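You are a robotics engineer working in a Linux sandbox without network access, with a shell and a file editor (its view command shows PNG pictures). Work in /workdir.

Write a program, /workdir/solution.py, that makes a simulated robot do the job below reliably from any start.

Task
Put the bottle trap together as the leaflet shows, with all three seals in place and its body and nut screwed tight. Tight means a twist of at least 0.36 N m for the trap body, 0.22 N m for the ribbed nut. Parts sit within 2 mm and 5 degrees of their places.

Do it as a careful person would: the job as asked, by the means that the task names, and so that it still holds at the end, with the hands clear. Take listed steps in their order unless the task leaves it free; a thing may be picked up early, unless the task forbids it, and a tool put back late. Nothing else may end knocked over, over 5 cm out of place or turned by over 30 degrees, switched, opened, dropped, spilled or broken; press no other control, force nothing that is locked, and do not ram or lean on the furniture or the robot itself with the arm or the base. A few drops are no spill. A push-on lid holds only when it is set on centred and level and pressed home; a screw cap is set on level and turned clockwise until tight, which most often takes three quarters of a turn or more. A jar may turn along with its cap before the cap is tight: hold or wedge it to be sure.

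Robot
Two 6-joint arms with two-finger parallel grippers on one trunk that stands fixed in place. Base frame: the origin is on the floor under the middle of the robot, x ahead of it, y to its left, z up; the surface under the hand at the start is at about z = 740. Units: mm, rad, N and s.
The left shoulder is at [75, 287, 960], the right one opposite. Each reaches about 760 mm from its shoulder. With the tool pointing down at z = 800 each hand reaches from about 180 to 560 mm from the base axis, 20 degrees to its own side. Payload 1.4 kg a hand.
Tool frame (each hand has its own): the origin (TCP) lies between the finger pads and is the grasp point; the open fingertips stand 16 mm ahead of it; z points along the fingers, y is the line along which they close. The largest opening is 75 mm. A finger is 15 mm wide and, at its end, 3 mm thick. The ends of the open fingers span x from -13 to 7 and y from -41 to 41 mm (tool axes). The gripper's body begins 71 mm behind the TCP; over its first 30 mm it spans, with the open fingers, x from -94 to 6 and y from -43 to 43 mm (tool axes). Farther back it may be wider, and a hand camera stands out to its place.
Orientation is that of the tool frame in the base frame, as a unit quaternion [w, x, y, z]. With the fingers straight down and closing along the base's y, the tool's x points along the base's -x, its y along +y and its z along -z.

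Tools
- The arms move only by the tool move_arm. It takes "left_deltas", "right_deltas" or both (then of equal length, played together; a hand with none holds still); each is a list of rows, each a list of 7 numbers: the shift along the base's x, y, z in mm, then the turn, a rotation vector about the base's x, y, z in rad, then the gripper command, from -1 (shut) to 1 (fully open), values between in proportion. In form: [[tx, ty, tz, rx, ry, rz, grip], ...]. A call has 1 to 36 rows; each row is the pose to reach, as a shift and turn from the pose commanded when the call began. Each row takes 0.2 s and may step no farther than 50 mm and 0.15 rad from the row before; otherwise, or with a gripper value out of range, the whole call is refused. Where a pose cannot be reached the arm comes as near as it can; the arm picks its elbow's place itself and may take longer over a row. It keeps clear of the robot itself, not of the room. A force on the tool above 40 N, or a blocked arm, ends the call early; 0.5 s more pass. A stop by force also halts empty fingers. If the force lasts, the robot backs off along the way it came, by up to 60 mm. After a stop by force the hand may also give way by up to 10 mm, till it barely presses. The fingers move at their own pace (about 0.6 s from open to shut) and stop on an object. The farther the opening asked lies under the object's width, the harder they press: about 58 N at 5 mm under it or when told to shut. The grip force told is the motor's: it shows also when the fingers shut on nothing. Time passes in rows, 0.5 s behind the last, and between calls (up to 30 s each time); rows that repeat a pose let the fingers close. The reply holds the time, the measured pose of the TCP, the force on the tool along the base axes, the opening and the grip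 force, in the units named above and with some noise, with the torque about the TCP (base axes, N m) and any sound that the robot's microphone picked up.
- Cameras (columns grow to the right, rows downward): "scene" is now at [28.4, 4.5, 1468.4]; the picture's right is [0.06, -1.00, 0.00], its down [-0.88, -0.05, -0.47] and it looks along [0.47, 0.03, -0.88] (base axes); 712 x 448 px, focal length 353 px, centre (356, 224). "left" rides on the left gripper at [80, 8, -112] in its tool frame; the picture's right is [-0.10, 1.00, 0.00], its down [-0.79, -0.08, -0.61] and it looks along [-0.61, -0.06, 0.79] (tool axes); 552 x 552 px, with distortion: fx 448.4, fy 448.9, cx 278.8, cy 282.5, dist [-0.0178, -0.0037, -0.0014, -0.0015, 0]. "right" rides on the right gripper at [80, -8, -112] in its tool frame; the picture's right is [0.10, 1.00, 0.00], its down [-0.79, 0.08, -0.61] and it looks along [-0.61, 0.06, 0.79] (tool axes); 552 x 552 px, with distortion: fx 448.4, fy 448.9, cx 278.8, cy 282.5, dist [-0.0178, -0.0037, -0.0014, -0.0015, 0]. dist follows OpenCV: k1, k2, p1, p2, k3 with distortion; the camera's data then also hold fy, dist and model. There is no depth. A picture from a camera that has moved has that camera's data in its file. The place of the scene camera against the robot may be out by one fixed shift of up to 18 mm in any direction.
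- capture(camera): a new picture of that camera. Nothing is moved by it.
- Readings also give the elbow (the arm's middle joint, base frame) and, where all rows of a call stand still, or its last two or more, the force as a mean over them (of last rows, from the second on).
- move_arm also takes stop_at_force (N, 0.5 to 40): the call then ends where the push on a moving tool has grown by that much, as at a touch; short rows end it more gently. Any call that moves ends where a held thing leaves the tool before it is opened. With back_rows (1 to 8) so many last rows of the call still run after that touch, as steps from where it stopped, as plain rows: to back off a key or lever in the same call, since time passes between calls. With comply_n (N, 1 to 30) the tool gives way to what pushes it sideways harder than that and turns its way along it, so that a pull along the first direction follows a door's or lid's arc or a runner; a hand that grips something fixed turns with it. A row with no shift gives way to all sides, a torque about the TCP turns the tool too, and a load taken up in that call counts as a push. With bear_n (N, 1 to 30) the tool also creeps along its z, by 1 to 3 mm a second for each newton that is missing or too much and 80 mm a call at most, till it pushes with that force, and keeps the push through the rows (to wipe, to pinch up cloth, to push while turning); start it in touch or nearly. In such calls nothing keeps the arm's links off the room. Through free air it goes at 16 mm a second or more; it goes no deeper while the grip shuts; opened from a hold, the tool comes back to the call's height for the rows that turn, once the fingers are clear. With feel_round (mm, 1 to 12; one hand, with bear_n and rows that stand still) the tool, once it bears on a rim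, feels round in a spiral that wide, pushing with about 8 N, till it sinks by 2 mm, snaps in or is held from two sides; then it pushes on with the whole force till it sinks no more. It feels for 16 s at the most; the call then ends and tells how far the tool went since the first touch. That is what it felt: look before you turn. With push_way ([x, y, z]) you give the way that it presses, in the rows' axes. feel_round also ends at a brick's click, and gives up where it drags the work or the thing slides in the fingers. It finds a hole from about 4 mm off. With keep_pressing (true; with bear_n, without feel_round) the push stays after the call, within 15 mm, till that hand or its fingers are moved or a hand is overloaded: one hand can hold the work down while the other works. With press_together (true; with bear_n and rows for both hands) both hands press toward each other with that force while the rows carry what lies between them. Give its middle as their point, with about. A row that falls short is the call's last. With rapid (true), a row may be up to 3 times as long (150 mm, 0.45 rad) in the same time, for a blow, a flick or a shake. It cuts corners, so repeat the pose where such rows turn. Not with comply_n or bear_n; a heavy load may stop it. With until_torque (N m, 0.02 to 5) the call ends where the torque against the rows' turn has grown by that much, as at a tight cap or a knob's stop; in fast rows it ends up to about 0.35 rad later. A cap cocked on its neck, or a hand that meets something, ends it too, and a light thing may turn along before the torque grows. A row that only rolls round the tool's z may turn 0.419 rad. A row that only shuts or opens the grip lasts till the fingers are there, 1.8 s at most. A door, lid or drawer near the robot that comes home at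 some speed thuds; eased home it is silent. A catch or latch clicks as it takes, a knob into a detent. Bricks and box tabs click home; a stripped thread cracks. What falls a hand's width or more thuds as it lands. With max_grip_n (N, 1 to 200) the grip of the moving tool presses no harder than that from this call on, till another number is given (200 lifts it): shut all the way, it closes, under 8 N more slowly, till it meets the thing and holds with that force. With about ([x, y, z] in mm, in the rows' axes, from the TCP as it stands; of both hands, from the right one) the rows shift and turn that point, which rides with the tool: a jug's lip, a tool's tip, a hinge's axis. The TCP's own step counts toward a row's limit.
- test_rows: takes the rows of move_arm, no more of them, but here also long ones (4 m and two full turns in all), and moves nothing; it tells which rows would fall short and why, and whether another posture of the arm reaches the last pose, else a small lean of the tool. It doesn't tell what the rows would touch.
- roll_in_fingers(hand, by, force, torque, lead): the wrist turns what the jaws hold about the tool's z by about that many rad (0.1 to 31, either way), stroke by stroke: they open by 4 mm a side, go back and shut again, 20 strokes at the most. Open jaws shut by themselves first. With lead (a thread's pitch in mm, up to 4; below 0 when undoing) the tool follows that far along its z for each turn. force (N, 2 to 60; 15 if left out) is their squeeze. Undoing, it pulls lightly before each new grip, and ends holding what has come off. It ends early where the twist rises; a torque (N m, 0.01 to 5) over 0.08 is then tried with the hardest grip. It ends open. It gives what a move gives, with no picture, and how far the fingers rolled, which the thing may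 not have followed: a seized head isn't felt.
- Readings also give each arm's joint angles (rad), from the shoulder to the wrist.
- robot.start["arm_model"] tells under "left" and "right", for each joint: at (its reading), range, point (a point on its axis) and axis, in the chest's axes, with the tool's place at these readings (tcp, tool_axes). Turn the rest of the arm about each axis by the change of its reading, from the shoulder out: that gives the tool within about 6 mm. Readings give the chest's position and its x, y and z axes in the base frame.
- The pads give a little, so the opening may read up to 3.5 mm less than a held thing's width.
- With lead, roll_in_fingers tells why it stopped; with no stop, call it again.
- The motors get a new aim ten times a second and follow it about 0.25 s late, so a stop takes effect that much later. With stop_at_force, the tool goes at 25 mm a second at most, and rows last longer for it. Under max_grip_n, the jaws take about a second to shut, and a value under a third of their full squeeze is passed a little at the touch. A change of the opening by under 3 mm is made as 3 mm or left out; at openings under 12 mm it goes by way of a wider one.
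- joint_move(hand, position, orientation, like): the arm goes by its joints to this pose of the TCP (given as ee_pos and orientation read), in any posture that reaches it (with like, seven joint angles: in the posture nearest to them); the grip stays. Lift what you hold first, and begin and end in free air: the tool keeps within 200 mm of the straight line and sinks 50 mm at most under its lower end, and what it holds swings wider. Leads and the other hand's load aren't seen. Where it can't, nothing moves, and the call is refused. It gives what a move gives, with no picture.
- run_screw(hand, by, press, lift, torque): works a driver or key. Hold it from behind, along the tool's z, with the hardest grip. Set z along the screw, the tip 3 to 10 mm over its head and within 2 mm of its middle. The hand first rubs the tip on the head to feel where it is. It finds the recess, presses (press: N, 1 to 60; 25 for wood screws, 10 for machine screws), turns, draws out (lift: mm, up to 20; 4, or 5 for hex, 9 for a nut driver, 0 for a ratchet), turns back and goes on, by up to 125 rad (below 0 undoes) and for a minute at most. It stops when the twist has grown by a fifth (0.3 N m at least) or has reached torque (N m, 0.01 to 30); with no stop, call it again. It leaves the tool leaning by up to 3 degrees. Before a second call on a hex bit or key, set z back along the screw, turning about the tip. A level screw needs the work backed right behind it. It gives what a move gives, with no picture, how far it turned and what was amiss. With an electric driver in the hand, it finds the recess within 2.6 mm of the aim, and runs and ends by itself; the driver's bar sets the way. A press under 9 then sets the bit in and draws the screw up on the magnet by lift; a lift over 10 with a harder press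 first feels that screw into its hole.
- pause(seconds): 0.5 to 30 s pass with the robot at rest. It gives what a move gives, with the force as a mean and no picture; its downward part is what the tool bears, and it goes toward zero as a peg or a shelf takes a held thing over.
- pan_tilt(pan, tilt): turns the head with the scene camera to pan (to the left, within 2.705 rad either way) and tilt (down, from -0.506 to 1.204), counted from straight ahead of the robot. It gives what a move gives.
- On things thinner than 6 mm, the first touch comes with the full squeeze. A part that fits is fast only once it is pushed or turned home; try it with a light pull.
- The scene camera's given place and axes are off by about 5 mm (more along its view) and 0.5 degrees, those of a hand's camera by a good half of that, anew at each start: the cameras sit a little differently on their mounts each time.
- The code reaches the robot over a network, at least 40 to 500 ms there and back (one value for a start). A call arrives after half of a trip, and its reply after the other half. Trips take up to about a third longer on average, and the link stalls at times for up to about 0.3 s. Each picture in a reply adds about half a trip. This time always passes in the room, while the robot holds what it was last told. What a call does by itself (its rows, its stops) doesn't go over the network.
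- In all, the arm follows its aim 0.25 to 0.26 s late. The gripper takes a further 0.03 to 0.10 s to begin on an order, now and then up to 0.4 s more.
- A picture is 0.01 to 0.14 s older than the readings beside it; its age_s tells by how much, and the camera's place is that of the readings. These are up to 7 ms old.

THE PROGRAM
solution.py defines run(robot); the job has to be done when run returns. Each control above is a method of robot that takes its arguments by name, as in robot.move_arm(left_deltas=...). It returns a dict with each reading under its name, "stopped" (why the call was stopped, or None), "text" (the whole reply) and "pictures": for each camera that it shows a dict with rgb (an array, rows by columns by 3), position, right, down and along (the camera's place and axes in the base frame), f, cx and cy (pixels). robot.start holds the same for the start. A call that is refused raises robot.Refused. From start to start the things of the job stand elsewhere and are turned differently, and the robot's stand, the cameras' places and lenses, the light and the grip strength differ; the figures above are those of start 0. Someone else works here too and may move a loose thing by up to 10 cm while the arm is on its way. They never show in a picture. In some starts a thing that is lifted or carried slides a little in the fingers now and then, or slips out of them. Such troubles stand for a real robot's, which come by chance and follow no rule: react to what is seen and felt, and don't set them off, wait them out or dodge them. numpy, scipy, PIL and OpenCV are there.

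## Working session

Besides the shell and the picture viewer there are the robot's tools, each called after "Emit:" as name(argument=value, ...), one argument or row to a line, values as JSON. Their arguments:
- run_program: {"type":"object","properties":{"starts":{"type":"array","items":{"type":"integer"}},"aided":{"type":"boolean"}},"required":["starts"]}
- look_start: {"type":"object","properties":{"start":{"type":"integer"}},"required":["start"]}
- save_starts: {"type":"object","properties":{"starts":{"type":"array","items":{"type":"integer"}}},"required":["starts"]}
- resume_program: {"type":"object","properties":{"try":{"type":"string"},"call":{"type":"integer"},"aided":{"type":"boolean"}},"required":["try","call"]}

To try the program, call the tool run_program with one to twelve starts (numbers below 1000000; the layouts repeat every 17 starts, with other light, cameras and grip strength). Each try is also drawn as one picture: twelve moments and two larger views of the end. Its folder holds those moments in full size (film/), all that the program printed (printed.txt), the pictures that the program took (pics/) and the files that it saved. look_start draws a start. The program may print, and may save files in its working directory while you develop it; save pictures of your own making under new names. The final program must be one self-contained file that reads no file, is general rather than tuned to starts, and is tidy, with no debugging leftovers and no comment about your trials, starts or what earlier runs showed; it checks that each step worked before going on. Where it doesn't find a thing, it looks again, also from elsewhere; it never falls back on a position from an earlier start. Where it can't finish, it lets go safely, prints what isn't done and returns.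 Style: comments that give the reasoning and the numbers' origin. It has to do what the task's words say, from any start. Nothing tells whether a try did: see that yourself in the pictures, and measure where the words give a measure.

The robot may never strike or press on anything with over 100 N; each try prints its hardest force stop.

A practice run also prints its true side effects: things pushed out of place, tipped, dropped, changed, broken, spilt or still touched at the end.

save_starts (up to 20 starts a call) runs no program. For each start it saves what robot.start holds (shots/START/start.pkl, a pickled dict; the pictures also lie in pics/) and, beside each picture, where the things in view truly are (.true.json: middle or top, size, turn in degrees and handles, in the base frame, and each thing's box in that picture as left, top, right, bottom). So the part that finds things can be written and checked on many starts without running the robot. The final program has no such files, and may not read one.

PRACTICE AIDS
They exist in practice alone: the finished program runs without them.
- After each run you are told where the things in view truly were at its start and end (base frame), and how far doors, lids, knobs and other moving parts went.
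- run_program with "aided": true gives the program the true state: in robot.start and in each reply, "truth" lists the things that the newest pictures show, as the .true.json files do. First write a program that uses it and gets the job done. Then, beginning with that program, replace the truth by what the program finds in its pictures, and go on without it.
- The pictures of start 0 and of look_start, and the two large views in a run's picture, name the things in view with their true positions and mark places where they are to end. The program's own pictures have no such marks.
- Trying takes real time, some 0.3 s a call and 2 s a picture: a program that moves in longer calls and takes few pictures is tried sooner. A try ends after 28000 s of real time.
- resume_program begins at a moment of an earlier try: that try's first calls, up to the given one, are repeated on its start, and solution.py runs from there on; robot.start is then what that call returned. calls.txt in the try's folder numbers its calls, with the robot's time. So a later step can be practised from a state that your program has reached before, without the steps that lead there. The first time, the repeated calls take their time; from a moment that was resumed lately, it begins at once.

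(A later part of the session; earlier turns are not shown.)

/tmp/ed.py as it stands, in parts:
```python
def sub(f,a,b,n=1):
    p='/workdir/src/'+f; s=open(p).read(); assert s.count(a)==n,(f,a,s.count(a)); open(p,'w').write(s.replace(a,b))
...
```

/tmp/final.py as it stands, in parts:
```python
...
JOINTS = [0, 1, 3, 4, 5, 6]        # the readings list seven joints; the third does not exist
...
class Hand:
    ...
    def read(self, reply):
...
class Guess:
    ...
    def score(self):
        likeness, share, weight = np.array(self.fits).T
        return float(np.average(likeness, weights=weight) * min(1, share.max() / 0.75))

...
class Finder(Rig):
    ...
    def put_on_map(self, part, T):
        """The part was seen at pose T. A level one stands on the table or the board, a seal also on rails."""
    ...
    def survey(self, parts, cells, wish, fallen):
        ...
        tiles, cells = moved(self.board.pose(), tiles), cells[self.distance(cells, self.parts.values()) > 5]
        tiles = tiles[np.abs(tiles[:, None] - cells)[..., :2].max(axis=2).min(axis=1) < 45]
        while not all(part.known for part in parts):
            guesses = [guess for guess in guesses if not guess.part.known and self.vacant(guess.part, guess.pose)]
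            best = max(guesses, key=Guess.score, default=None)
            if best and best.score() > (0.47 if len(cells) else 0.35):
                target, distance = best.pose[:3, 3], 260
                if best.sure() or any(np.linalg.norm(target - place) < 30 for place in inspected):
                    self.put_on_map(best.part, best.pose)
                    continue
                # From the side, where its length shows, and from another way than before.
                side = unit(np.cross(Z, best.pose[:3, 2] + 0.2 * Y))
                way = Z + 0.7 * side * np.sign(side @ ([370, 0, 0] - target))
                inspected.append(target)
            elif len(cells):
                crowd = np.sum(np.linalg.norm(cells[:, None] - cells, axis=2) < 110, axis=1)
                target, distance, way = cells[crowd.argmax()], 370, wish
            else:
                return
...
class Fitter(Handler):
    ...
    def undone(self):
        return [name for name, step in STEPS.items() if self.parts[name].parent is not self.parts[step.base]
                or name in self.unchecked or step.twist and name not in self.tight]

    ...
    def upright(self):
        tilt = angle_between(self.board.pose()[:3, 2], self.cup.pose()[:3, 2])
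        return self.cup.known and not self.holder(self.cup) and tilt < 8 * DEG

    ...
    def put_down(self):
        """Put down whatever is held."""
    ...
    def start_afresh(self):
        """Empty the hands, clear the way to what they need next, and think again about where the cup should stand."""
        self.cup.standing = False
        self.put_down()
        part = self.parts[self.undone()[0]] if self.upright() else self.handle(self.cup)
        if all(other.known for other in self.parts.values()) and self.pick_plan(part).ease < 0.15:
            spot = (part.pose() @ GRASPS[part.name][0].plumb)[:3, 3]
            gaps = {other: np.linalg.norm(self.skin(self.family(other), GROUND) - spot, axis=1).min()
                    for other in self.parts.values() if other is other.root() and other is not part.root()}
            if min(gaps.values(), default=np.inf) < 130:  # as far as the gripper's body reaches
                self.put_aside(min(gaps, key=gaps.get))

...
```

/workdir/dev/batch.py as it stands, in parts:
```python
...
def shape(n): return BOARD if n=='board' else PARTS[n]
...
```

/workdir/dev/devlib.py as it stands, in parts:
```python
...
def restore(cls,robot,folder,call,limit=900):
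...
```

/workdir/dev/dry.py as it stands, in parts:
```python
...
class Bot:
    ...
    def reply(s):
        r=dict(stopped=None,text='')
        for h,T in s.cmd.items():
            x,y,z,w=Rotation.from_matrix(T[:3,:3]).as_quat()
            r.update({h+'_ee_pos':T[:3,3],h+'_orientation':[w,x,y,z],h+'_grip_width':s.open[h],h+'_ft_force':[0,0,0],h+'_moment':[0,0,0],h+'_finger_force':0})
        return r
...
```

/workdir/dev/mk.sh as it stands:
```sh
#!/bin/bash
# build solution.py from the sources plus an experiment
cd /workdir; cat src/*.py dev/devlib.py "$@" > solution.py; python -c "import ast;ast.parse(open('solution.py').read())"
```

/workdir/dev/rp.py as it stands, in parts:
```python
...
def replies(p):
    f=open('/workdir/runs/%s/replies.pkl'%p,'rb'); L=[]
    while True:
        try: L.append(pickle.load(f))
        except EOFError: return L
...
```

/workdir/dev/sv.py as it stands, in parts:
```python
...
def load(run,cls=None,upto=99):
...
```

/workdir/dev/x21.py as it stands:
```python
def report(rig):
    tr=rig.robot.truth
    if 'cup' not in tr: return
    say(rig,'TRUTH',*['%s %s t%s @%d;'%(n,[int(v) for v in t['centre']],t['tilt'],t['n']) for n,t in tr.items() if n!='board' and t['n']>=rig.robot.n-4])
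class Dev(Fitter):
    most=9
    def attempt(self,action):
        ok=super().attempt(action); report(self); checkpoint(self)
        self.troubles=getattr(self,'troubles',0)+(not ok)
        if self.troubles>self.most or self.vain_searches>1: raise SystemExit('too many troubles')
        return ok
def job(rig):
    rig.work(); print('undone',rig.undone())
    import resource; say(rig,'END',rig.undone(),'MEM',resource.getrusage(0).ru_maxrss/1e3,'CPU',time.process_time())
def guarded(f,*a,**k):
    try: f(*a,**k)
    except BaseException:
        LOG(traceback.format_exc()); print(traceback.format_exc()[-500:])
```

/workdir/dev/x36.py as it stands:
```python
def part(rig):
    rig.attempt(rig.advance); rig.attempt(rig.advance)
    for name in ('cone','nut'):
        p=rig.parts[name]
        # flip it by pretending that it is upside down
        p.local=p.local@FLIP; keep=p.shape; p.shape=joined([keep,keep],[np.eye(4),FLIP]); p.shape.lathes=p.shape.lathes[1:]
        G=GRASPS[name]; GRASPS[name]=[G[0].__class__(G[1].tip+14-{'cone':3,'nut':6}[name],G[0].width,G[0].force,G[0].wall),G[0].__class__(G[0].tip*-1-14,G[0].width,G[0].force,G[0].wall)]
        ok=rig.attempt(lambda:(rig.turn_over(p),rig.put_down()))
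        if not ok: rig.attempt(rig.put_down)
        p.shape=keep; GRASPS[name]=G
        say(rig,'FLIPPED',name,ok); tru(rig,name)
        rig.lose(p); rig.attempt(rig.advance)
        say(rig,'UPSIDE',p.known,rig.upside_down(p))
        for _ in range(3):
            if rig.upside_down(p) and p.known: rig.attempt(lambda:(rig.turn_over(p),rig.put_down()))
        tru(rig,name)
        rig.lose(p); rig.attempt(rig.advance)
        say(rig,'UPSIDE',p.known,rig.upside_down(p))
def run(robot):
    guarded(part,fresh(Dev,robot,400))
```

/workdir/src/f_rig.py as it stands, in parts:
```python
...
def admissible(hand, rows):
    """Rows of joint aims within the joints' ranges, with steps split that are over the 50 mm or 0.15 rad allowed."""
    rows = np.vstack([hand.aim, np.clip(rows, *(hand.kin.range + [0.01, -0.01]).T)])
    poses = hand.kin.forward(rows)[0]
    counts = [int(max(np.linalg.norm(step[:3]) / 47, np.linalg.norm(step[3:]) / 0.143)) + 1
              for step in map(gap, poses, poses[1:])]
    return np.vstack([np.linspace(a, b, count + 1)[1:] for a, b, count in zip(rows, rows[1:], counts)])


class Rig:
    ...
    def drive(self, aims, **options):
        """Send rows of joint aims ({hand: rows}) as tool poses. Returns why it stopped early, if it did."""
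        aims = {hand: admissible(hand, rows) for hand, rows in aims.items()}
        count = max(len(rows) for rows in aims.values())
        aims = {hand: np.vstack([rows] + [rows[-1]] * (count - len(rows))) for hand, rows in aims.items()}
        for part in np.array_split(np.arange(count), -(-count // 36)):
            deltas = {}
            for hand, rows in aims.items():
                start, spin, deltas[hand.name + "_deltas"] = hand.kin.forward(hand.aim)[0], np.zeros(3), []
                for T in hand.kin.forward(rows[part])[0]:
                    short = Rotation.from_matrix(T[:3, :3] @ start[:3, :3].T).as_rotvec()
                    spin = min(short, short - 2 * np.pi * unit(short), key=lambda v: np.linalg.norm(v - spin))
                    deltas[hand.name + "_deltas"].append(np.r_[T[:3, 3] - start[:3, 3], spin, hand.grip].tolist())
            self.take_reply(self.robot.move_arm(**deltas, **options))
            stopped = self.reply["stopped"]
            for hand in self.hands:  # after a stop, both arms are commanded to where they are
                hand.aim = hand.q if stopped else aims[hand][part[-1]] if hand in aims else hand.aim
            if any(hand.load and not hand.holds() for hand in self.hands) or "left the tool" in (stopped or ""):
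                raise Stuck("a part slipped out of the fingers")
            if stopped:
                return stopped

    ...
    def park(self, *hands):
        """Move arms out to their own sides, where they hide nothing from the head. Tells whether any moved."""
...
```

```bash
cd /workdir; cat > /tmp/t2.py <<'EOF'
import pickle,sys,numpy as np
np.set_printoptions(precision=2,suppress=True,linewidth=200)
run,a,b,h=sys.argv[1],int(sys.argv[2]),int(sys.argv[3]),sys.argv[4]
f=open('/workdir/runs/%s/replies.pkl'%run,'rb'); n=0
try:
    while 1:
        name,kw,r=pickle.load(f)
        if name!='capture' and name!='start':
            print(n,name,[ (k,len(v),np.array(v[-1])) for k,v in kw.items() if k.endswith('deltas')],np.array(r[h+'_joint angles']),r[h+'_ee_pos'],r['stopped']) if a<=n<=b else 0
        n+=1
except EOFError: pass
EOF
python /tmp/t2.py 054_start1 93 113 left; cat runs/054_start1/calls.txt | sed -n 95,104p | cut -c1-200; python /tmp/t2.py 054_start2 216 244 right
```

```text
93 move_arm [('left_deltas', 9, array([-11.19,   3.32,  92.74,   0.13,  -0.33,  -0.  ,  -0.48]))] [ 0.27 -0.52  0.    2.46  0.34  0.92  1.89] [299.1, 94.6, 1049.1] None
94 pause [] [ 0.27 -0.52  0.    2.46  0.34  0.92  1.89] [299.5, 95.4, 1049.2] None
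95 move_arm [('left_deltas', 18, array([-55.95, 226.84,  -1.96,   1.02,  -0.47,  -1.32,  -0.48]))] [-0.17 -0.21  0.    1.74  1.53  1.37 -0.38] [247.0, 315.4, 1046.9] None
96 move_arm [('right_deltas', 6, array([  32.39, -104.53,    9.5 ,   -0.07,   -0.46,   -0.02,   -1.  ]))] [-0.17 -0.21  0.    1.74  1.53  1.37 -0.38] [247.1, 315.3, 1046.9] None
98 move_arm [('left_deltas', 19, array([  81.83, -272.69,  -76.56,   -0.73,   -1.5 ,   -1.28,   -0.48]))] [-0.15 -0.21  0.    1.72  1.53  1.35 -0.4 ] [251.2, 309.6, 1051.6] None
100 pause [] [-0.15 -0.21  0.    1.72  1.53  1.35 -0.4 ] [251.3, 309.2, 1051.6] None
101 move_arm [('right_deltas', 15, array([ -63.78, -296.62,   42.46,   -1.33,    0.46,   -0.19,   -1.  ]))] [-0.15 -0.21  0.    1.71  1.53  1.35 -0.4 ] [251.3, 309.1, 1051.7] None
102 pause [] [-0.15 -0.21  0.    1.71  1.53  1.35 -0.4 ] [251.4, 309.2, 1051.7] None
103 move_arm [('right_deltas', 11, array([  11.23,   18.22, -180.56,   -0.16,    0.24,    1.07,    0.78]))] [-0.15 -0.21  0.    1.71  1.53  1.35 -0.4 ] [251.4, 309.2, 1051.8] None
105 move_arm [('right_deltas', 5, array([ -4.13,  -3.09, -28.15,   0.02,   0.  ,   0.  ,   0.78]))] [-0.15 -0.21  0.    1.71  1.53  1.35 -0.4 ] [251.4, 309.1, 1051.9] None
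107 move_arm [('right_deltas', 5, array([ -3.34,  -5.78, -22.09,  -0.01,  -0.  ,   0.  ,   0.78]))] [-0.15 -0.21  0.    1.71  1.53  1.35 -0.4 ] [251.5, 309.1, 1051.9] None
108 move_arm [('right_deltas', 1, array([ 0.,  0.,  0.,  0.,  0.,  0., -1.]))] [-0.15 -0.21  0.    1.71  1.53  1.35 -0.4 ] [251.5, 309.1, 1051.9] None
109 move_arm [('right_deltas', 5, array([ 3.33,  0.36, 27.73,  0.  , -0.01,  0.  , -1.  ]))] [-0.15 -0.21  0.    1.71  1.53  1.35 -0.4 ] [251.5, 309.1, 1052.0] None
111 pause [] [-0.15 -0.21  0.    1.71  1.53  1.35 -0.4 ] [251.5, 309.1, 1052.0] None
112 pause [] [-0.15 -0.21  0.    1.71  1.53  1.35 -0.4 ] [251.5, 309.1, 1052.1] None
113 move_arm [('right_deltas', 11, array([ -8.31,  -7.12, 202.59,   0.15,  -0.21,  -1.08,  -1.  ]))] [-0.15 -0.21  0.    1.71  1.53  1.35 -0.4 ] [251.6, 309.1, 1052.1] None
95 234.6 s move_arm
96 236.8 s move_arm
97 237.2 s capture
98 239.0 s move_arm
99 239.4 s capture
100 242.6 s pause
101 246.9 s move_arm
102 249.4 s pause
103 252.8 s move_arm
104 253.3 s capture
216 move_arm [('left_deltas', 7, array([ -77.33, -116.06,  -35.72,   -0.21,    0.4 ,   -0.38,   -0.48]))] [ 0.01 -0.12  0.    1.89  1.36  1.56 -0.06] [259.9, -300.4, 991.5] None
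218 move_arm [('right_deltas', 21, array([ 36.85, 106.57,  -4.18,  -0.56,   0.4 ,   2.32,  -0.31]))] [ 0.89  0.01  0.    1.96  1.36  2.06 -1.51] [297.3, -193.8, 988.2] None
220 move_arm [('right_deltas', 11, array([ 278.92, -123.74,   -1.99,    0.1 ,   -0.29,   -0.5 ,   -0.31]))] [ 0.88  0.02  0.    1.94  1.36  2.06 -1.51] [301.3, -192.8, 988.3] None
222 pause [] [ 0.88  0.02  0.    1.94  1.36  2.06 -1.51] [301.3, -192.8, 988.4] None
223 move_arm [('left_deltas', 32, array([ 119.25,  282.38, -167.47,    0.47,    0.79,    3.89,    0.78]))] [ 0.88  0.02  0.    1.94  1.36  2.06 -1.51] [301.5, -192.8, 988.5] None
225 move_arm [('left_deltas', 5, array([ -5.17,  -5.57, -28.65,  -0.01,  -0.  ,  -0.  ,   0.78]))] [ 0.88  0.02  0.    1.94  1.36  2.06 -1.51] [301.6, -192.8, 988.5] None
226 move_arm [('left_deltas', 3, array([-0.5 , -0.03, -4.28,  0.  ,  0.  ,  0.  ,  0.78]))] [ 0.88  0.02  0.    1.94  1.36  2.06 -1.51] [301.6, -192.8, 988.6] None
227 move_arm [('left_deltas', 3, array([-0.87, -0.16, -3.96,  0.  ,  0.  ,  0.  ,  0.78]))] [ 0.88  0.02  0.    1.94  1.36  2.06 -1.51] [301.7, -192.8, 988.6] None
229 move_arm [('left_deltas', 5, array([  0.08,  -7.93, -26.77,   0.02,   0.  ,  -0.  ,   0.78]))] [ 0.88  0.02  0.    1.94  1.36  2.06 -1.51] [301.7, -192.8, 988.6] None
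230 move_arm [('left_deltas', 6, array([ 0.11, -0.08,  0.08, -0.  , -0.  ,  0.  ,  0.78]))] [ 0.88  0.02  0.    1.94  1.36  2.06 -1.51] [301.7, -192.8, 988.6] None
231 move_arm [('left_deltas', 6, array([ 0.16, -0.09,  0.1 , -0.  , -0.  ,  0.  ,  0.78]))] [ 0.88  0.02  0.    1.94  1.36  2.06 -1.51] [301.8, -192.8, 988.7] None
232 move_arm [('left_deltas', 6, array([ 0.02,  0.  ,  0.01, -0.  , -0.  ,  0.  ,  0.78]))] [ 0.88  0.02  0.    1.94  1.36  2.06 -1.51] [301.8, -192.8, 988.7] None
233 move_arm [('left_deltas', 6, array([ 0.02, -0.01,  0.01, -0.  , -0.  ,  0.  ,  0.78]))] [ 0.88  0.02  0.    1.94  1.36  2.06 -1.51] [302.0, -192.8, 988.7] None
234 move_arm [('left_deltas', 1, array([ 0.,  0.,  0.,  0.,  0.,  0., -1.]))] [ 0.88  0.02  0.    1.94  1.36  2.06 -1.51] [302.0, -192.8, 988.7] None
235 move_arm [('left_deltas', 1, array([0.  , 0.  , 0.  , 0.  , 0.  , 0.  , 0.78]))] [ 0.88  0.02  0.    1.94  1.35  2.06 -1.51] [302.1, -192.7, 988.8] None
236 move_arm [('left_deltas', 7, array([10.88,  7.51, 69.73, -0.06, -0.04,  0.01,  0.78]))] [ 0.88  0.02  0.    1.94  1.35  2.06 -1.51] [302.1, -192.7, 988.8] None
237 pause [] [ 0.88  0.02  0.    1.94  1.35  2.06 -1.51] [302.1, -192.7, 988.8] None
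238 move_arm [('left_deltas', 11, array([ -79.61, -257.01,  186.14,   -0.09,   -0.08,   -0.56,    0.78]))] [ 0.87  0.02  0.    1.94  1.35  2.06 -1.51] [302.2, -192.8, 988.8] None
240 move_arm [('left_deltas', 5, array([28.67, 59.08, -8.2 ,  0.14, -0.25, -0.14,  0.78]))] [ 0.87  0.02  0.    1.94  1.35  2.06 -1.51] [302.3, -192.7, 988.9] None
242 move_arm [('left_deltas', 14, array([110.24, 108.74,  -6.15,  -0.49,   0.54,   1.33,   0.78]))] [ 0.88  0.02  0.    1.94  1.35  2.06 -1.51] [302.3, -192.6, 988.9] None
244 pause [] [ 0.87  0.02  0.    1.94  1.35  2.06 -1.51] [302.3, -192.7, 988.9] None
```

```bash
cd /workdir; grep -h "out of reach, appr" runs/0[345]*/log.txt | sed 's/.*\[.//; s/[0-9.]* mm and [0-9.]* rad//' | sed 's/row [0-9]*/row N/g' | sort | uniq -c | sort -rn | head -20; grep -c "out of reach, appr" runs/0[345]*/log.txt | grep -v ":0"; grep -h "TEXT" runs/0[45]*/log.txt | sed 's/.*TEXT [0-9]* //' | sed 's/[0-9.]\+/N/g' | sort | uniq -c | sort -rn | head -30 | cut -c1-260
```

```text
      5 left hand out of reach, approached as far as the arm can: row N (row N: joint 6 at its end (1 is at the shoulder); short by )']
      3 left hand out of reach, approached as far as the arm can: row N (row N: joint 4 at its end (1 is at the shoulder); short by )']
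      1 right hand out of reach, approached as far as the arm can: row N (row N: the arm would meet the other arm; short by )']
      1 right hand out of reach, approached as far as the arm can: row N (row N: joint 6 at its end (1 is at the shoulder); short by )']
runs/031_start13/log.txt:1
runs/032_start34/log.txt:1
runs/032_start40/log.txt:1
runs/053_start2/log.txt:1
runs/054_start1/log.txt:5
runs/054_start2/log.txt:1
    134 ['stops so far: N, the hardest at N N']
     73 ['stopped in row N (left hand): the torque grew by the amount asked; the commanded pose is now the measured one']
     31 ['stopped in row N (right hand): the torque grew by the amount asked; the commanded pose is now the measured one']
     11 ['stopped in row N (left hand): the held thing left the tool; the commanded pose is now the measured one']
      8 ['stopped in row N (right hand): the held thing left the tool; the commanded pose is now the measured one']
      5 ['left hand out of reach, approached as far as the arm can: row N (row N: joint N at its end (N is at the shoulder); short by N mm and N rad)']
      5 ['heard: thud']
      2 ['stops so far: N, the hardest at N N', 'stopped in row N (right hand): the torque grew by the amount asked; the commanded pose is now the measured one']
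      1 ['stops so far: N, the hardest at N N', 'stopped in row N (right hand): the force on the tool passed its limit at N N (the readings are from after the stop); the commanded pose is now the measured one']
      1 ['right hand out of reach, approached as far as the arm can: row N (row N: the arm would meet the other arm; short by N mm and N rad)']
      1 ['right hand out of reach, approached as far as the arm can: row N (row N: joint N at its end (N is at the shoulder); short by N mm and N rad)']
      1 ['heard: thud', 'stopped in row N (right hand): the held thing left the tool; the commanded pose is now the measured one']
```

```bash
cd /workdir; cat > /tmp/t3.py <<'EOF'
import pickle,sys,glob,numpy as np
np.set_printoptions(precision=2,suppress=True,linewidth=200)
for p in sorted(glob.glob('/workdir/runs/0[2345]*/log.txt')):
    if 'out of reach, appr' not in open(p).read(): continue
    try: f=open(p.replace('log.txt','replies.pkl'),'rb')
    except Exception: print(p,'no replies'); continue
    n=0; last=None
    try:
        while 1:
            name,kw,r=pickle.load(f)
            if name!='capture':
                if 'out of reach, appr' in r.get('text',''):
                    for h in('left','right'):
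                        if h+'_deltas' in kw: print(p[14:28],n,h,len(kw[h+'_deltas']),'dt',round(r['time_s']-last['time_s'],1),'asked',np.array(kw[h+'_deltas'][-1][:3]),'went',np.array(r[h+'_ee_pos'])-last[h+'_ee_pos'],r['stopped'],[l for l in r['text'].split('\n') if 'reach' in l][0][55:200])
                last=r
            n+=1
    except EOFError: pass
EOF
python /tmp/t3.py
```

```text
028_start2/log 102 left 7 dt 1.4 asked [ -6.27 -13.3   51.29] went [-3.  -5.9 27.7] None n: row 4 (row 4: the arm would meet the other arm; short by 4.0 mm and 0.0 rad)
031_start13/lo 2 left 15 dt 3.0 asked [15.27  0.38  6.79] went [12.9 -9.3 17.5] None n: row 11 (row 11: joint 4 at its end (1 is at the shoulder); short by 2.0 mm and 0.105 rad)
032_start34/lo 251 left 22 dt 5.0 asked [-14.19   5.92   0.99] went [-1.3 -2.7  3.1] None n: row 22 (row 22: joint 6 at its end (1 is at the shoulder); short by 1.0 mm and 0.052 rad)
032_start40/lo 360 left 22 dt 5.0 asked [-14.62   3.01  -1.26] went [-1.1  3.3  0.3] None n: row 22 (row 22: joint 6 at its end (1 is at the shoulder); short by 2.0 mm and 0.052 rad)
053_start2/log 64 right 3 dt 0.8 asked [ 1.83  1.77 -7.76] went [0. 0. 0.] None an: row 1 (row 1: joint 6 at its end (1 is at the shoulder); short by 3.0 mm and 0.035 rad)
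054_start1/log 81 left 8 dt 1.2 asked [ 0.18  0.26 -0.54] went [-1.5 -2.2  2.3] None n: row 1 (row 1: joint 6 at its end (1 is at the shoulder); short by 24.0 mm and 0.087 rad)
054_start1/log 82 left 9 dt 1.1 asked [-0.   -0.    0.01] went [-1.4 -4.6  7.2] None n: row 1 (row 1: joint 6 at its end (1 is at the shoulder); short by 10.0 mm and 0.035 rad)
054_start1/log 83 left 11 dt 1.3 asked [ 0.  0. -0.] went [ -0.5 -10.7  17.3] None n: row 2 (row 2: joint 6 at its end (1 is at the shoulder); short by 25.0 mm and 0.105 rad)
054_start1/log 95 left 18 dt 4.8 asked [-55.95 226.84  -1.96] went [-52.5 220.   -2.3] None n: row 17 (row 17: joint 4 at its end (1 is at the shoulder); short by 5.0 mm and 0.017 rad)
054_start1/log 98 left 19 dt 2.2 asked [  81.83 -272.69  -76.56] went [ 4.1 -5.7  4.7] None n: row 1 (row 1: joint 4 at its end (1 is at the shoulder); short by 12.0 mm and 0.052 rad)
054_start2/log 220 right 11 dt 1.5 asked [ 278.92 -123.74   -1.99] went [4.  1.  0.1] None an: row 1 (row 1: the arm would meet the other arm; short by 9.0 mm and 0.017 rad)
```

```bash
cd /workdir; cat > /tmp/e1.py <<'EOF'
exec(open('/tmp/ed.py').read())
sub('f_rig.py','''    return np.vstack([np.linspace(a, b, count + 1)[1:] for a, b, count in zip(rows, rows[1:], counts)])
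''','''    rows = np.vstack([np.linspace(a, b, count + 1)[1:] for a, b, count in zip(rows, rows[1:], counts)])
    return rows if max(counts) == 1 else admissible(hand, rows)
''')
sub('f_rig.py','''            stopped = self.reply["stopped"]
            for hand in self.hands:  # after a stop, both arms are commanded to where they are
''','''            # A row that falls short ends the call too. After either kind of stop the arms aim where they are.
            stopped = "an arm fell short" if "out of reach" in self.reply["text"] else self.reply["stopped"]
            for hand in self.hands:
''')
sub('f_rig.py','''or "left the tool" in (stopped or ""):''','''or "left the tool" in self.reply["text"]:''')
sub('i_job.py','''        self.cup.standing = False
        self.put_down()
        part = self.parts[self.undone()[0]] if self.upright()''','''        self.cup.standing = False
        self.put_down()
        self.park(*self.hands)
        part = self.parts[self.undone()[0]] if self.upright()''')
EOF
python /tmp/e1.py; python dev/final.py /tmp/final.py; sed -i "s/{'cone':3,'nut':6}/{'cone':6.4,'nut':6}/" dev/x36.py; sed -n 213,232p src/b_shapes.py; python - <<'EOF'
import pickle
f=open('/workdir/runs/054_start2/replies.pkl','rb')
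try:
    while 1:
        n,k,r=pickle.load(f)
        if r.get('stopped'): print(r['stopped'],'|',r['text'][:200])
except EOFError: pass
EOF
```

```text
unused in edges {'step'}
unused in edges {'step', 'eye'}
unused in edges {'eye', 'step'}
2457 lines; over 120: []
# Outlines measured in close-up pictures of the parts.
PARTS = {
    "cup": Part("plain", Lathe([(0, -27), (25.9, -27), (27.7, -23.5), (28.4, 10.9), (30, 10.9), (30, 15.4),
                                (26.65, 15.4), (26.65, 26.5), (23.65, 26.5), (23.65, -24), (0, -24)])),
    "seal": Part("black", Lathe(ring_outline(28.35, 1.7, 1.7))),
    "body": Part("plain",
                 Lathe([(27.4, -41), (30, -41), (30, -32), (28.6, -28), (27.45, 21.2), (22.2, 29), (22.2, 41),
                        (19.5, 41), (19.5, 24.7), (16.15, 24.7), (16.15, 22.2), (24.8, 20), (24.8, -34), (27.4, -34)],
                       dull=[9]),
                 Lathe([(17.1, 22), (17.1, 39.2), (20.15, 39.2), (20.15, 55.6), (14.5, 55.6), (14.5, 22)],
                       pose([0, 0, -3], turn(Y * np.pi / 2)), dull=[0, 5])),
    "tube": Part("plain", Lathe([(13.15, -48.45), (15.85, -48.45), (15.85, 37.4), (18.7, 37.4), (18.7, 48.45),
                                 (16.9, 48.45), (16.9, 39.8), (13.15, 39.8)])),
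    "cone": Part("red", Lathe([(16.5, -3.8), (18.5, -3.8), (22, 0.8), (22, 3.7), (16.5, 3.7)])),
    "nut": Part("plain", Lathe([(23.8, -9.1), (26.3, -9.1), (26.2, 9.3), (16.9, 9.3), (16.9, 7.2), (23.8, 7.2)])),
    "pipe": Part("plain", Lathe([(13.3, -41.35), (15.9, -41.35), (15.9, 31.3), (24, 31.3), (24, 41.35), (21.7, 41.35),
                                 (21.7, 35.35), (13.3, 35.35)])),
    "washer": Part("blue", Lathe(ring_outline(17.1, 3.3, 2.25))),
}
BOARD, LEAFLET = Board(), Leaflet()
stopped in row 1 (left hand): the held thing left the tool; the commanded pose is now the measured one | time_s: 169.8
left_ee_pos: [371.9, 110.1, 908.1]
left_orientation: [0.367, 0.678, -0.602, 0.207]
left_ft_force: [-1.1, 0.2, 0.3]
left_mean force: [-0.47, 0.17, 0.62]
left_moment: [-0.08, 0.12, 0.03]
l
```

```bash
cd /workdir; cp -r src dev/src_054; dev/mk.sh dev/x21.py dev/x36.py
```

```text
(no output)
```

Emit:
run_program(
  starts=[1,2],
  aided=true,
)

```text
start 1: the program ran to its end; ended at 324 s after 132 calls; force stops 0; side effects: none; picture: runs/055_start1/film.png
truly, at the start (base frame, mm): trap cup middle [474.0, -28.0, 777.0], turned -57.0 degrees; cup seal middle [283.0, 85.0, 761.0], turned -84.0 degrees; dip tube middle [234.0, -38.0, 798.0], turned 170.0 degrees; cone washer middle [307.0, -134.0, 763.0], turned -84.0 degrees; inlet pipe middle [436.0, -248.0, 791.0], turned -157.0 degrees; flat washer middle [317.0, -224.0, 761.0], turned -84.0 degrees; trap body middle [404.0, 124.0, 779.0], turned -63.0 degrees; ribbed nut middle [264.0, -293.0, 759.0], turned 14.0 degrees; trap parts board middle [345.0, -24.0, 752.0], turned -84.0 degrees; trap leaflet middle [673.0, -15.0, 873.0], turned -83.0 degrees
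truly, at the end (base frame, mm): trap cup middle [474.0, -28.0, 777.0], turned -57.0 degrees; cup seal middle [284.0, 86.0, 761.0], turned -86.0 degrees; dip tube middle [234.0, -38.0, 798.0], turned 170.0 degrees; cone washer middle [342.0, -29.0, 754.0], turned 162.0 degrees; inlet pipe middle [436.0, -248.0, 791.0], turned -157.0 degrees; flat washer middle [317.0, -224.0, 761.0], turned -84.0 degrees; trap body middle [404.0, 124.0, 779.0], turned -63.0 degrees; ribbed nut middle [409.0, -138.0, 759.0], turned 35.0 degrees; trap parts board middle [345.0, -24.0, 752.0], turned -84.0 degrees; trap leaflet middle [673.0, -15.0, 873.0], turned -83.0 degrees
Mishap: the fingers missed the cone
Mishap: no way to take the cone to its place
Mishap: the cone is not where it was
Mishap: the cone has swung in the fingers
Mishap: a part slipped out of the fingers

start 2: the program ran to its end; ended at 533 s after 277 calls; force stops 0; side effects: none; picture: runs/055_start2/film.png
truly, at the start (base frame, mm): trap cup middle [295.0, 143.0, 777.0], turned -113.0 degrees; cup seal middle [317.0, 254.0, 761.0], turned -96.0 degrees; dip tube middle [405.0, 174.0, 798.0], turned 169.0 degrees; cone washer middle [294.0, 35.0, 763.0], turned -96.0 degrees; inlet pipe middle [392.0, -138.0, 791.0], turned 28.0 degrees; flat washer middle [285.0, -54.0, 761.0], turned -96.0 degrees; trap body middle [491.0, 130.0, 773.0], turned -67.0 degrees; ribbed nut middle [370.0, 330.0, 759.0], turned -31.0 degrees; trap parts board middle [355.0, 135.0, 752.0], turned -96.0 degrees; trap leaflet middle [683.0, 97.0, 873.0], turned -83.0 degrees
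truly, at the end (base frame, mm): trap cup middle [295.0, 143.0, 777.0], turned -113.0 degrees; cup seal middle [296.0, 143.0, 794.0], turned 90.0 degrees; dip tube middle [405.0, 174.0, 798.0], turned 169.0 degrees; cone washer middle [242.0, -312.0, 744.0], turned -31.0 degrees; inlet pipe middle [392.0, -138.0, 791.0], turned 28.0 degrees; flat washer middle [285.0, -54.0, 761.0], turned -96.0 degrees; trap body middle [491.0, 130.0, 773.0], turned -67.0 degrees; ribbed nut middle [378.0, 43.0, 759.0], turned -13.0 degrees; trap parts board middle [355.0, 135.0, 752.0], turned -96.0 degrees
Mishap: the fingers missed the cone
Mishap: no way to take the cone to its place
Mishap: the cone is not where it was
Mishap: the cone is not where it was
Mishap: the cone is not where it was
Mishap: not found: nut
```

```bash
cd /workdir; for k in 1 2; do grep -v "TRUTH.*cup\|CHECKPOINT\|snapshot" runs/055_start$k/log.txt | cut -c1-200 | sed -n 14,100p; echo; done
```

```text
[35 112/115] found nut 0.67 [ 258.  -109.3    8. ] [-0.2 -0.2 10. ] [(0.33, 'nut')]
[38 122/123] close in cone 0.85
[40 126/127] close in cone 0.78
[42 130/130] clasp cone 6.1 32.0
[44 132/134] held cone [ 0.4  2.2 -1.  -0.5 -1.4  0.7]
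[44 132/134] turn over cone 149 0.86
[48 144/153] close in cone 0.84
[51 148/162] close in cone 0.89
[54 154/168] clasp cone 1.2 50.9
[56 158/173] TROUBLE Stuck('the fingers missed the cone') False
[57 160/175] carry cone -4.77
[57 160/175] TROUBLE Stuck('no way to take the cone to its place') False
[57 160/175] FLIPPED cone False
[57 160/175] TRUTH cone [348.0, 0.0, 912.0] tilt 70 yaw -13.0 @57;
[58 161/177] UPSIDE True True
[58 161/177] turn over cone 153 0.87
[63 173/192] wide cone 0.11 0.8 [  5.7 -14.2 -11.1  -1.6  -6.2  -0. ]
[63 173/192] close in cone 0.8
[65 176/199] close in cone 0.7
[71 187/218] clasp cone 0.5 13.0
[73 191/225] TROUBLE Stuck('the cone is not where it was') False
[74 193/229] turn over cone 238 1.0
[79 206/250] close in cone 0.53
[81 210/255] close in cone 0.46
[83 215/261] clasp cone 5.8 21.3
[86 220/267] carry cone 0.44
[89 231/283] TROUBLE Stuck('the cone has swung in the fingers') False
[89 231/283] TRUTH cone [344.0, -29.0, 786.0] tilt 165 yaw 161.0 @89;
[90 234/288] plan seal 1.0 right tilt 15.0
[92 237/294] close in seal 0.81
[94 241/298] close in seal 0.78
[96 246/304] TROUBLE Stuck('a part slipped out of the fingers') False
[96 246/304] UPSIDE True False
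[100 254/315] close in nut 0.69
[102 257/318] close in nut 0.65
[104 261/324] clasp nut 52.7 30.3
[106 263/328] held nut [ 1.3  1.8  0.3 -0.4  0.2  0. ]
[106 263/329] turn over nut 189 1.0
[110 276/346] close in nut 0.73
[112 280/353] close in nut 0.73
[114 284/358] clasp nut 52.7 30.4
[117 289/364] carry nut 0.73
[126 310/389] set down nut 0.76 [  2.6  -2.6  -0.4   0.1  -0.1 -16.1]
[126 310/389] FLIPPED nut True
[126 310/389] TRUTH nut [409.0, -138.0, 759.0] tilt 180 yaw 35.0 @126;
[128 316/396] found cone 0.87 [ 5.3 -2.1  1.5] [  0.1  -0.1 -10. ] []
[128 316/396] UPSIDE False False
[128 316/396] TRUTH nut [409.0, -138.0, 759.0] tilt 180 yaw 35.0 @128;
[132 323/403] found nut 0.71 [120.1  52.1   8.7] [ -0.2  -0.1 -10. ] [(0.54, 'nut'), (0.47, 'nut'), (0.44, 'nut')]
[132 323/403] UPSIDE True True

[26 63/89] found cup 0.7 [ -2.4 -60.2  24.4] [-0. -0. 10.] [(0.51, 'pipe')]
[30 70/98] found pipe 0.62 [267.   65.4  41.4] [ 0.  0. 10.] []
[32 74/103] close in cone 0.83
[34 76/106] close in cone 0.78
[38 83/113] clasp cone 5.9 37.4
[40 84/116] held cone [ 0.  -2.7 -0.4  0.7  0.7  0.7]
[40 84/117] turn over cone 152 1.0
[45 98/139] close in cone 0.89
[48 102/145] close in cone 0.85
[50 106/150] clasp cone 0.7 33.6
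[52 109/155] TROUBLE Stuck('the fingers missed the cone') False
[53 110/158] carry cone -5.99
[53 110/158] TROUBLE Stuck('no way to take the cone to its place') False
[53 110/158] FLIPPED cone False
[53 110/158] TRUTH cone [351.0, 100.0, 910.0] tilt 91 yaw -163.0 @53;
[54 112/160] UPSIDE True True
[54 112/161] turn over cone 182 1.0
[58 118/175] swing cone 70 [2.1 2.5 2.5 2.4 1.9 3.6 3.4 3.6 3.3 3.7 3.5 4.6 4.  4.7 4.7]
[60 124/183] close in cone 0.85
[62 126/189] close in cone 0.73
[68 136/201] clasp cone 0.0 53.0
[70 139/205] TROUBLE Stuck('the cone is not where it was') False
[71 140/209] turn over cone 211 1.0
[75 147/227] swing cone 50 [2.5 2.4 2.5 2.  2.  2.9 3.6 3.7 3.  3.8 2.9 4.5 4.5 3.3 3.3]
[77 152/233] close in cone 0.92
[79 155/236] close in cone 0.65
[85 164/248] clasp cone 0.0 41.9
[87 167/253] TROUBLE Stuck('the cone is not where it was') False
[88 169/257] turn over cone 214 1.0
[92 175/268] swing cone 30 [1.9 1.9 1.8 2.2 1.9 1.6 2.3 2.2 2.1 2.7 3.  2.  3.  2.2 2.7]
[94 181/276] close in cone 0.5
[96 183/280] close in cone 0.4
[102 192/295] clasp cone 0.0 11.1
[104 195/299] TROUBLE Stuck('the cone is not where it was') False
[104 195/299] TRUTH cone [309.0, -105.0, 906.0] tilt 46 yaw -165.0 @104;
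[105 197/302] plan seal 0.99 left tilt 15.0
[107 202/314] close in seal 0.93
[109 205/318] close in seal 0.91
[114 213/332] clasp seal 2.4 22.4
[116 215/336] held seal [ 0.6  0.1  1.9  0.   1.1 -0. ]
[116 215/336] carry seal 1.0
[121 226/362] looks [('cup', [0.48, 0.62]), ('seal', [0.84, 0.89])]
[121 226/362] end seal 3.53 0.32
[121 226/362] align seal [-1.3  3.3 44.9] [-1.3  3.3] [ 0.8 -0.6]
[128 234/382] looks [('cup', [0.43, 0.62]), ('seal', [0.86, 0.88])]
[128 234/382] end seal 1.57 0.3
[128 234/382] align seal [ 0.2 -1.6 32.6] [ 0.2 -1.6] [-0.1  0.2]
[134 240/396] looks [('cup', [0.43, 0.63]), ('seal', [0.88, 0.89])]
[134 240/396] end seal 0.71 0.3
[134 240/396] align seal [-0.7 -0.2 32.6] [-0.7 -0.2] [ 0.2 -0.1]
[138 245/404] clings seal 0.05
[140 245/408] looks [('cup', [0.52, 0.8]), ('seal', [0.68, 0.91])]
[140 245/408] seat seal 0.91 [ 1.1 -0.  -0.2] [0.7 2.1]
[140 245/408] UPSIDE True True
[142 254/421] close in nut 0.69
[144 256/426] close in nut 0.69
[146 259/434] clasp nut 53.2 26.5
[148 261/438] held nut [ 0.   0.2  0.1 -0.1 -0.1 -5.6]
[148 261/439] turn over nut 192 0.78
   TEXT 152 ['heard: thud']
[153 276/470] close in nut 0.49
[155 278/476] close in nut 0.49
[157 282/482] clasp nut 52.8 25.9
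[160 286/489] carry nut 1.0
[168 300/514] set down nut 0.65 [  2.4   1.1  -1.2   0.4  -1.  -59.7]
[168 300/514] FLIPPED nut True
[168 300/514] TRUTH nut [378.0, 43.0, 759.0] tilt 180 yaw -13.0 @168;
[168 300/514] audit cone
[177 315/535] found cone 0.41 [90.9 29.9 27.5] [ 0.6 -0.1 10. ] [(0.37, 'cone'), (0.32, 'cone'), (0.31, 'cone')]
[177 315/535] UPSIDE False False
[177 315/535] TRUTH nut [378.0, 43.0, 759.0] tilt 180 yaw -13.0 @177;
[277 533/781] TROUBLE Stuck('not found: nut') False
[277 533/781] UPSIDE False False
```

```bash
cd /workdir; for n in seal cone washer nut cup body tube pipe; do echo $n $(grep -h "found $n " runs/0[345]*/log.txt | awk '{print $5}' | sort -n | head -14 | tr '\n' ' ') " n=" $(grep -h "found $n " runs/0[345]*/log.txt | wc -l); done; grep -H "found \(seal\|cone\|washer\) 0.[345]" runs/0[345]*/log.txt | cut -c1-200
```

```text
seal 0.47 0.74 0.76 0.77 0.81 0.81 0.81 0.81 0.81 0.81 0.82 0.82 0.82 0.83  n= 93
cone 0.41 0.42 0.73 0.75 0.8 0.82 0.83 0.83 0.83 0.84 0.84 0.84 0.84 0.85  n= 97
washer 0.84 0.86 0.86 0.88 0.88 0.88 0.88 0.89 0.89 0.89 0.89 0.89 0.89 0.89  n= 91
nut 0.57 0.57 0.6 0.6 0.61 0.62 0.63 0.63 0.63 0.63 0.64 0.64 0.64 0.64  n= 99
cup 0.44 0.44 0.51 0.51 0.53 0.55 0.58 0.58 0.58 0.59 0.59 0.6 0.6 0.62  n= 104
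body 0.41 0.46 0.47 0.47 0.49 0.49 0.49 0.49 0.5 0.5 0.51 0.51 0.52 0.53  n= 110
tube 0.36 0.48 0.49 0.5 0.51 0.54 0.55 0.55 0.56 0.57 0.57 0.57 0.57 0.58  n= 97
pipe 0.35 0.42 0.59 0.59 0.61 0.62 0.62 0.62 0.62 0.63 0.63 0.63 0.63 0.64  n= 99
runs/041_start105/log.txt:[365 771/791] found cone 0.42 [ 38.8 -62.4  31.3] [-0.4 -1.5  9.9] []
runs/050_start145/log.txt:[19 44/93] found seal 0.47 [-184.1  150.5    4.3] [ 0.3 -0.  10. ] [(0.32, 'nut')]
runs/055_start2/log.txt:[177 315/535] found cone 0.41 [90.9 29.9 27.5] [ 0.6 -0.1 10. ] [(0.37, 'cone'), (0.32, 'cone'), (0.31, 'cone')]
```

```bash
cd /workdir; grep -v CHECKP runs/041_start105/log.txt | grep -A14 -B12 "found cone 0.42" | cut -c1-220; echo; grep -v CHECKP runs/050_start145/log.txt | grep -A6 -B4 "found seal 0.47" | cut -c1-220;  grep "seal" runs/050_start145/log.txt | head -8 | cut -c1-200; grep -H "found \(tube\|pipe\|body\|cup\) 0.\(3\|4[0-5]\)" runs/0[345]*/log.txt | cut -c1-200
```

```text
[342 725/758] snapshot [-160.  120.   15.] 370 71 left
[344 728/760] snapshot [280. 160.  15.] 370 46 right
[346 731/763] snapshot [  80. -160.   15.] 370 31 right
[348 734/765] snapshot [160. 160.  15.] 370 17 right
[350 737/768] snapshot [-80. 120.  15.] 370 14 left
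[352 741/771] snapshot [-360. -200.   15.] 370 10 left
[354 744/773] snapshot [-240.  160.   15.] 370 8 left
[356 748/776] snapshot [ 40.  -40.1  15. ] 370 6 left
[358 751/779] snapshot [106.1 -50.7  11.6] 260 5 right
[361 762/785] snapshot [ 320.  -200.1   15. ] 370 3 left
[363 768/788] snapshot [-359.9  200.    15. ] 370 0 left
[365 771/791] snapshot [ 52.7 -54.7  30.5] 260 0 right
[365 771/791] found cone 0.42 [ 38.8 -62.4  31.3] [-0.4 -1.5  9.9] []
[365 771/791] TRUTH cup [395, 61, 777] t0 @365; seal [395, 61, 794] t0 @365; tube [580, 266, 757] t88 @365; cone [346, -45, 763] t0 @365; pipe [204, -35, 755] t90 @365; washer [346, -135, 761] t0 @365; body [544, 108, 77
[365 771/792] plan body 1.0 left tilt 75.0
[368 783/798] close in body 0.56
[370 785/800] close in body 0.55
[372 789/802] clasp body 43.4 49.6
[374 790/805] held body 0.56 [-0.2  0.2 -0.6 -0.3  0.3  1.4]
[374 790/805] carry body 1.0
[378 799/816] looks [('cup', [0.0, None]), ('body', [0.0, 0.51])]
[379 801/817] TROUBLE Stuck('the cup is not where it was') False
[379 801/817] TRUTH cup [395, 61, 777] t0 @379; seal [395, 61, 794] t0 @379; tube [580, 266, 757] t88 @379; cone [346, -45, 763] t0 @379; pipe [204, -35, 755] t90 @379; washer [346, -135, 761] t0 @379; body [404, 62, 863
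Traceback (most recent call last):
  File "solution.py", line 2370, in guarded
    try: f(*a,**k)
         ~^^^^^^^^

[15 28/55] found body 0.69 [-240.5  -21.6   30.7] [ 8.2  5.7 -0.4] [(0.54, 'cup'), (0.47, 'body'), (0.34, 'pipe')]
[17 39/62] snapshot [-187.6  104.5   24.7] 260 164 left
[17 39/76] found cup 0.72 [-188.   106.9   25.5] [ 0. -0. 10.] [(0.47, 'seal'), (0.4, 'nut'), (0.35, 'pipe')]
[19 44/83] snapshot [-184.1  150.5    4.3] 260 145 left
[19 44/93] found seal 0.47 [-184.1  150.5    4.3] [ 0.3 -0.  10. ] [(0.32, 'nut')]
[21 50/101] snapshot [ -80.8 -120.1   15. ] 370 136 left
[21 50/110] found cone 0.91 [107.2 -48.8   9.8] [-0.   0.2 10. ] [(0.59, 'tube'), (0.55, 'pipe'), (0.47, 'nut')]
[23 56/117] snapshot [-48.  -28.2  50. ] 260 99 left
[23 56/123] found nut 0.75 [ 78.8 126.2   4.3] [-0.   0.1 10. ] [(0.67, 'tube'), (0.43, 'nut'), (0.35, 'pipe')]
[23 56/123] found tube 0.67 [-48.  -28.5  49.8] [-0.  0. 10.] [(0.35, 'pipe'), (0.34, 'pipe'), (0.3, 'tube')]
[25 62/128] snapshot [ 197.9 -119.3   15. ] 370 78 right
[11 18/21] TRUTH cup [518, 172, 777] t0 @11; seal [370, 85, 761] t0 @11; tube [399, 20, 798] t0 @11; cone [392, -134, 763] t0 @11; pipe [524, -272, 791] t0 @11; washer [400, -224, 761] t0 @11; body [3
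[17 39/76] found cup 0.72 [-188.   106.9   25.5] [ 0. -0. 10.] [(0.47, 'seal'), (0.4, 'nut'), (0.35, 'pipe')]
[19 44/93] found seal 0.47 [-184.1  150.5    4.3] [ 0.3 -0.  10. ] [(0.32, 'nut')]
[27 66/136] TRUTH cup [518, 172, 777] t0 @27; seal [370, 85, 761] t0 @27; tube [399, 20, 798] t0 @27; cone [392, -134, 763] t0 @27; pipe [524, -272, 791] t0 @27; washer [400, -224, 761] t0 @27; body [
[48 104/193] TRUTH cup [469, -112, 777] t0 @48; seal [370, 85, 761] t0 @48; tube [399, 20, 798] t0 @48; cone [392, -134, 763] t0 @48; pipe [524, -272, 791] t0 @48; washer [400, -224, 761] t0 @48; body
[48 104/194] plan seal 1.0 left tilt 30.0
[50 108/198] close in seal 0.0
[50 108/198] TROUBLE Stuck('the seal is not where it was') False
runs/033_start56/log.txt:[322 644/1064] found cup 0.44 [-179.2  -31.2   20.1] [ 1.   1.2 -9.9] [(0.42, 'cup')]
runs/041_start105/log.txt:[255 570/601] found pipe 0.42 [ -74.5 -230.7    1.7] [ -0.3 -10.   -0.5] [(0.42, 'pipe'), (0.38, 'pipe'), (0.38, 'pipe')]
runs/044_start105/log.txt:[326 624/1146] found tube 0.36 [ 130.1 -217.3   20.4] [-2.  -9.8 -0. ] [(0.36, 'tube'), (0.36, 'tube'), (0.32, 'tube')]
runs/046_start130/log.txt:[392 821/1500] found cup 0.44 [-31.  -48.5  27.6] [-0.8  0.7 -9.9] [(0.34, 'cup'), (0.31, 'cup')]
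runs/046_start132/log.txt:[317 685/1118] found body 0.41 [ -9.2 -87.5  87.9] [-0.  -0.1 10. ] [(0.32, 'body')]
runs/046_start134/log.txt:[44 139/278] found pipe 0.35 [-114.9  -59.5   39.8] [-1.1 -0.   9.9] []
```

```bash
cd /workdir; cat > /tmp/e1.py <<'EOF'
exec(open('/tmp/ed.py').read())
sub('g_find.py','''                    self.put_on_map(best.part, best.pose)
                    continue
''','''                    if best.part.shape.paint == "plain" or best.score() > 0.6:  # a true coloured ring scores over 0.7
                        self.put_on_map(best.part, best.pose)
                    guesses.remove(best)
                    continue
''')
EOF
python /tmp/e1.py; python dev/final.py /tmp/final.py
cat > dev/x35.py <<'EOF'
CASES=[('055_start1',132,None),('052_start157',192,None)]
def run(robot):
    def off(c):
        st=pickle.load(open('/workdir/runs/%s/cp%03d.pkl'%c[:2],'rb'))[0]
        return sum(np.abs(st[h]['q']-np.array(robot.start[h+'_joint angles'])[JOINTS]).sum() for h in('left','right'))
    c=min(CASES,key=off)
    rig=restore(Dev,robot,c[0],c[1]); rig.troubles=0; rig.shaken=True
    guarded(job,rig)
EOF
ls runs/052_start157/cp* | tr '\n' ' '; grep -v "CHECKP\|snapshot" runs/052_start157/log.txt | tail -32 | cut -c1-250; dev/mk.sh dev/x21.py dev/x35.py
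```

```text
unused in edges {'step'}
unused in edges {'eye', 'step'}
unused in edges {'eye', 'step'}
2459 lines; over 120: []
runs/052_start157/cp011.pkl runs/052_start157/cp032.pkl runs/052_start157/cp041.pkl runs/052_start157/cp047.pkl runs/052_start157/cp063.pkl runs/052_start157/cp097.pkl runs/052_start157/cp157.pkl runs/052_start157/cp170.pkl runs/052_start157/cp173.pkl runs/052_start157/cp179.pkl runs/052_start157/cp183.pkl runs/052_start157/cp188.pkl runs/052_start157/cp192.pkl runs/052_start157/cp193.pkl runs/052_start157/cp194.pkl runs/052_start157/cp195.pkl runs/052_start157/cp196.pkl runs/052_start157/cp197.pkl runs/052_start157/cp198.pkl runs/052_start157/cp199.pkl [196 408/649] TRUTH cup [430, 104, 780] t90 @196; seal [410, 105, 780] t87 @196; tube [583, 277, 798] t0 @196; cone [394, -21, 763] t0 @196; pipe [307, 70, 765] t92 @196; washer [387, -110, 761] t0 @196; body [364, 91, 778] t90 @196; nut [316, -46, 7
[197 412/652] site [451.7 135.1 777. ] [108.6] [182.5] 2 18 -5.22
[197 412/654] relay body -1.0 -1.0 left [390.5 269.5 842.1] [0. 0. 1.]
[197 412/654] plan body -1.0 left tilt 165.0
[197 412/654] TROUBLE Stuck('no hand can take the body to its place') False
[197 412/654] TRUTH cup [430, 104, 780] t90 @197; seal [410, 105, 780] t87 @197; tube [583, 277, 798] t0 @197; cone [394, -21, 763] t0 @197; pipe [307, 70, 765] t92 @197; washer [387, -110, 761] t0 @197; body [364, 91, 778] t90 @197; nut [316, -46, 7
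[198 415/656] TRUTH cup [430, 104, 780] t90 @198; seal [410, 105, 780] t87 @198; tube [583, 277, 798] t0 @198; cone [394, -21, 763] t0 @198; pipe [307, 70, 765] t92 @198; washer [387, -110, 761] t0 @198; body [364, 91, 778] t90 @198; nut [316, -46, 7
[198 415/657] site [451.7 135.1 777. ] [108.6] [182.5] 2 18 -5.22
[198 415/658] relay body -1.0 -1.0 left [390.5 269.5 842.1] [0. 0. 1.]
[198 415/658] plan body -1.0 left tilt 165.0
[198 415/658] TROUBLE Stuck('no hand can take the body to its place') False
[198 415/658] TRUTH cup [430, 104, 780] t90 @198; seal [410, 105, 780] t87 @198; tube [583, 277, 798] t0 @198; cone [394, -21, 763] t0 @198; pipe [307, 70, 765] t92 @198; washer [387, -110, 761] t0 @198; body [364, 91, 778] t90 @198; nut [316, -46, 7
[199 419/661] site [451.7 135.1 777. ] [108.6] [182.5] 2 18 -5.22
[199 419/662] relay body -1.0 -1.0 left [390.5 269.5 842.1] [0. 0. 1.]
[199 419/662] plan body -1.0 left tilt 165.0
[199 419/662] TROUBLE Stuck('no hand can take the body to its place') False
[199 419/662] TRUTH cup [430, 104, 780] t90 @199; seal [410, 105, 780] t87 @199; tube [583, 277, 798] t0 @199; cone [394, -21, 763] t0 @199; pipe [307, 70, 765] t92 @199; washer [387, -110, 761] t0 @199; body [364, 91, 778] t90 @199; nut [316, -46, 7
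Traceback (most recent call last):
  File "solution.py", line 2519, in guarded
    try: f(*a,**k)
         ~^^^^^^^^
  File "solution.py", line 2516, in job
    rig.work(); print('undone',rig.undone())
    ~~~~~~~~^^
  File "solution.py", line 2410, in work
    in_a_row = 0 if self.attempt(self.advance) else in_a_row + 1
                    ~~~~~~~~~~~~^^^^^^^^^^^^^^
  File "solution.py", line 2513, in attempt
    if self.troubles>self.most or self.vain_searches>1: raise SystemExit('too many troubles')
                                                        ^^^^^^^^^^^^^^^^^^^^^^^^^^^^^^^^^^^^^
SystemExit: too many troubles
```

Emit:
resume_program(
  try="055_start1",
  call=132,
  aided=true,
)

```text
start 1: the program ran to its end; ended at 1069 s after 285 calls; force stops 0; side effects: none; picture: runs/056_start1/film.png
truly, at the start (base frame, mm): trap cup middle [474.0, -28.0, 777.0], turned -57.0 degrees; cup seal middle [283.0, 85.0, 761.0], turned -84.0 degrees; dip tube middle [234.0, -38.0, 798.0], turned 170.0 degrees; cone washer middle [307.0, -134.0, 763.0], turned -84.0 degrees; inlet pipe middle [436.0, -248.0, 791.0], turned -157.0 degrees; flat washer middle [317.0, -224.0, 761.0], turned -84.0 degrees; trap body middle [404.0, 124.0, 779.0], turned -63.0 degrees; ribbed nut middle [264.0, -293.0, 759.0], turned 14.0 degrees; trap parts board middle [345.0, -24.0, 752.0], turned -84.0 degrees; trap leaflet middle [673.0, -15.0, 873.0], turned -83.0 degrees
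truly, at the end (base frame, mm): dip tube middle [234.0, -38.0, 798.0], turned 170.0 degrees; cone washer middle [342.0, -29.0, 754.0], turned 162.0 degrees; trap body middle [562.0, -10.0, 793.0], turned 83.0 degrees; ribbed nut middle [409.0, -138.0, 759.0], turned 35.0 degrees; trap parts board middle [345.0, -24.0, 752.0], turned -84.0 degrees; red tape gun middle [340.0, 694.0, 769.0], turned 10.0 degrees
Mishap: the cup is not where it was
Mishap: not found: body
Mishap: not found: body
n.py", line 2587, in job
    rig.work(); print('undone',rig.undone())
    ~~~~~~~~^^
  File "solution.py", line 2481, in work
    in_a_row = 0 if self.attempt(self.advance) else in_a_row + 1
                    ~~~~~~~~~~~~^^^^^^^^^^^^^^
  File "solution.py", line 2584, in attempt
    if self.troubles>self.most or self.vain_searches>1: raise SystemExit('too many troubles')
                                                        ^^^^^^^^^^^^^^^^^^^^^^^^^^^^^^^^^^^^^
SystemExit: too many troubles
```

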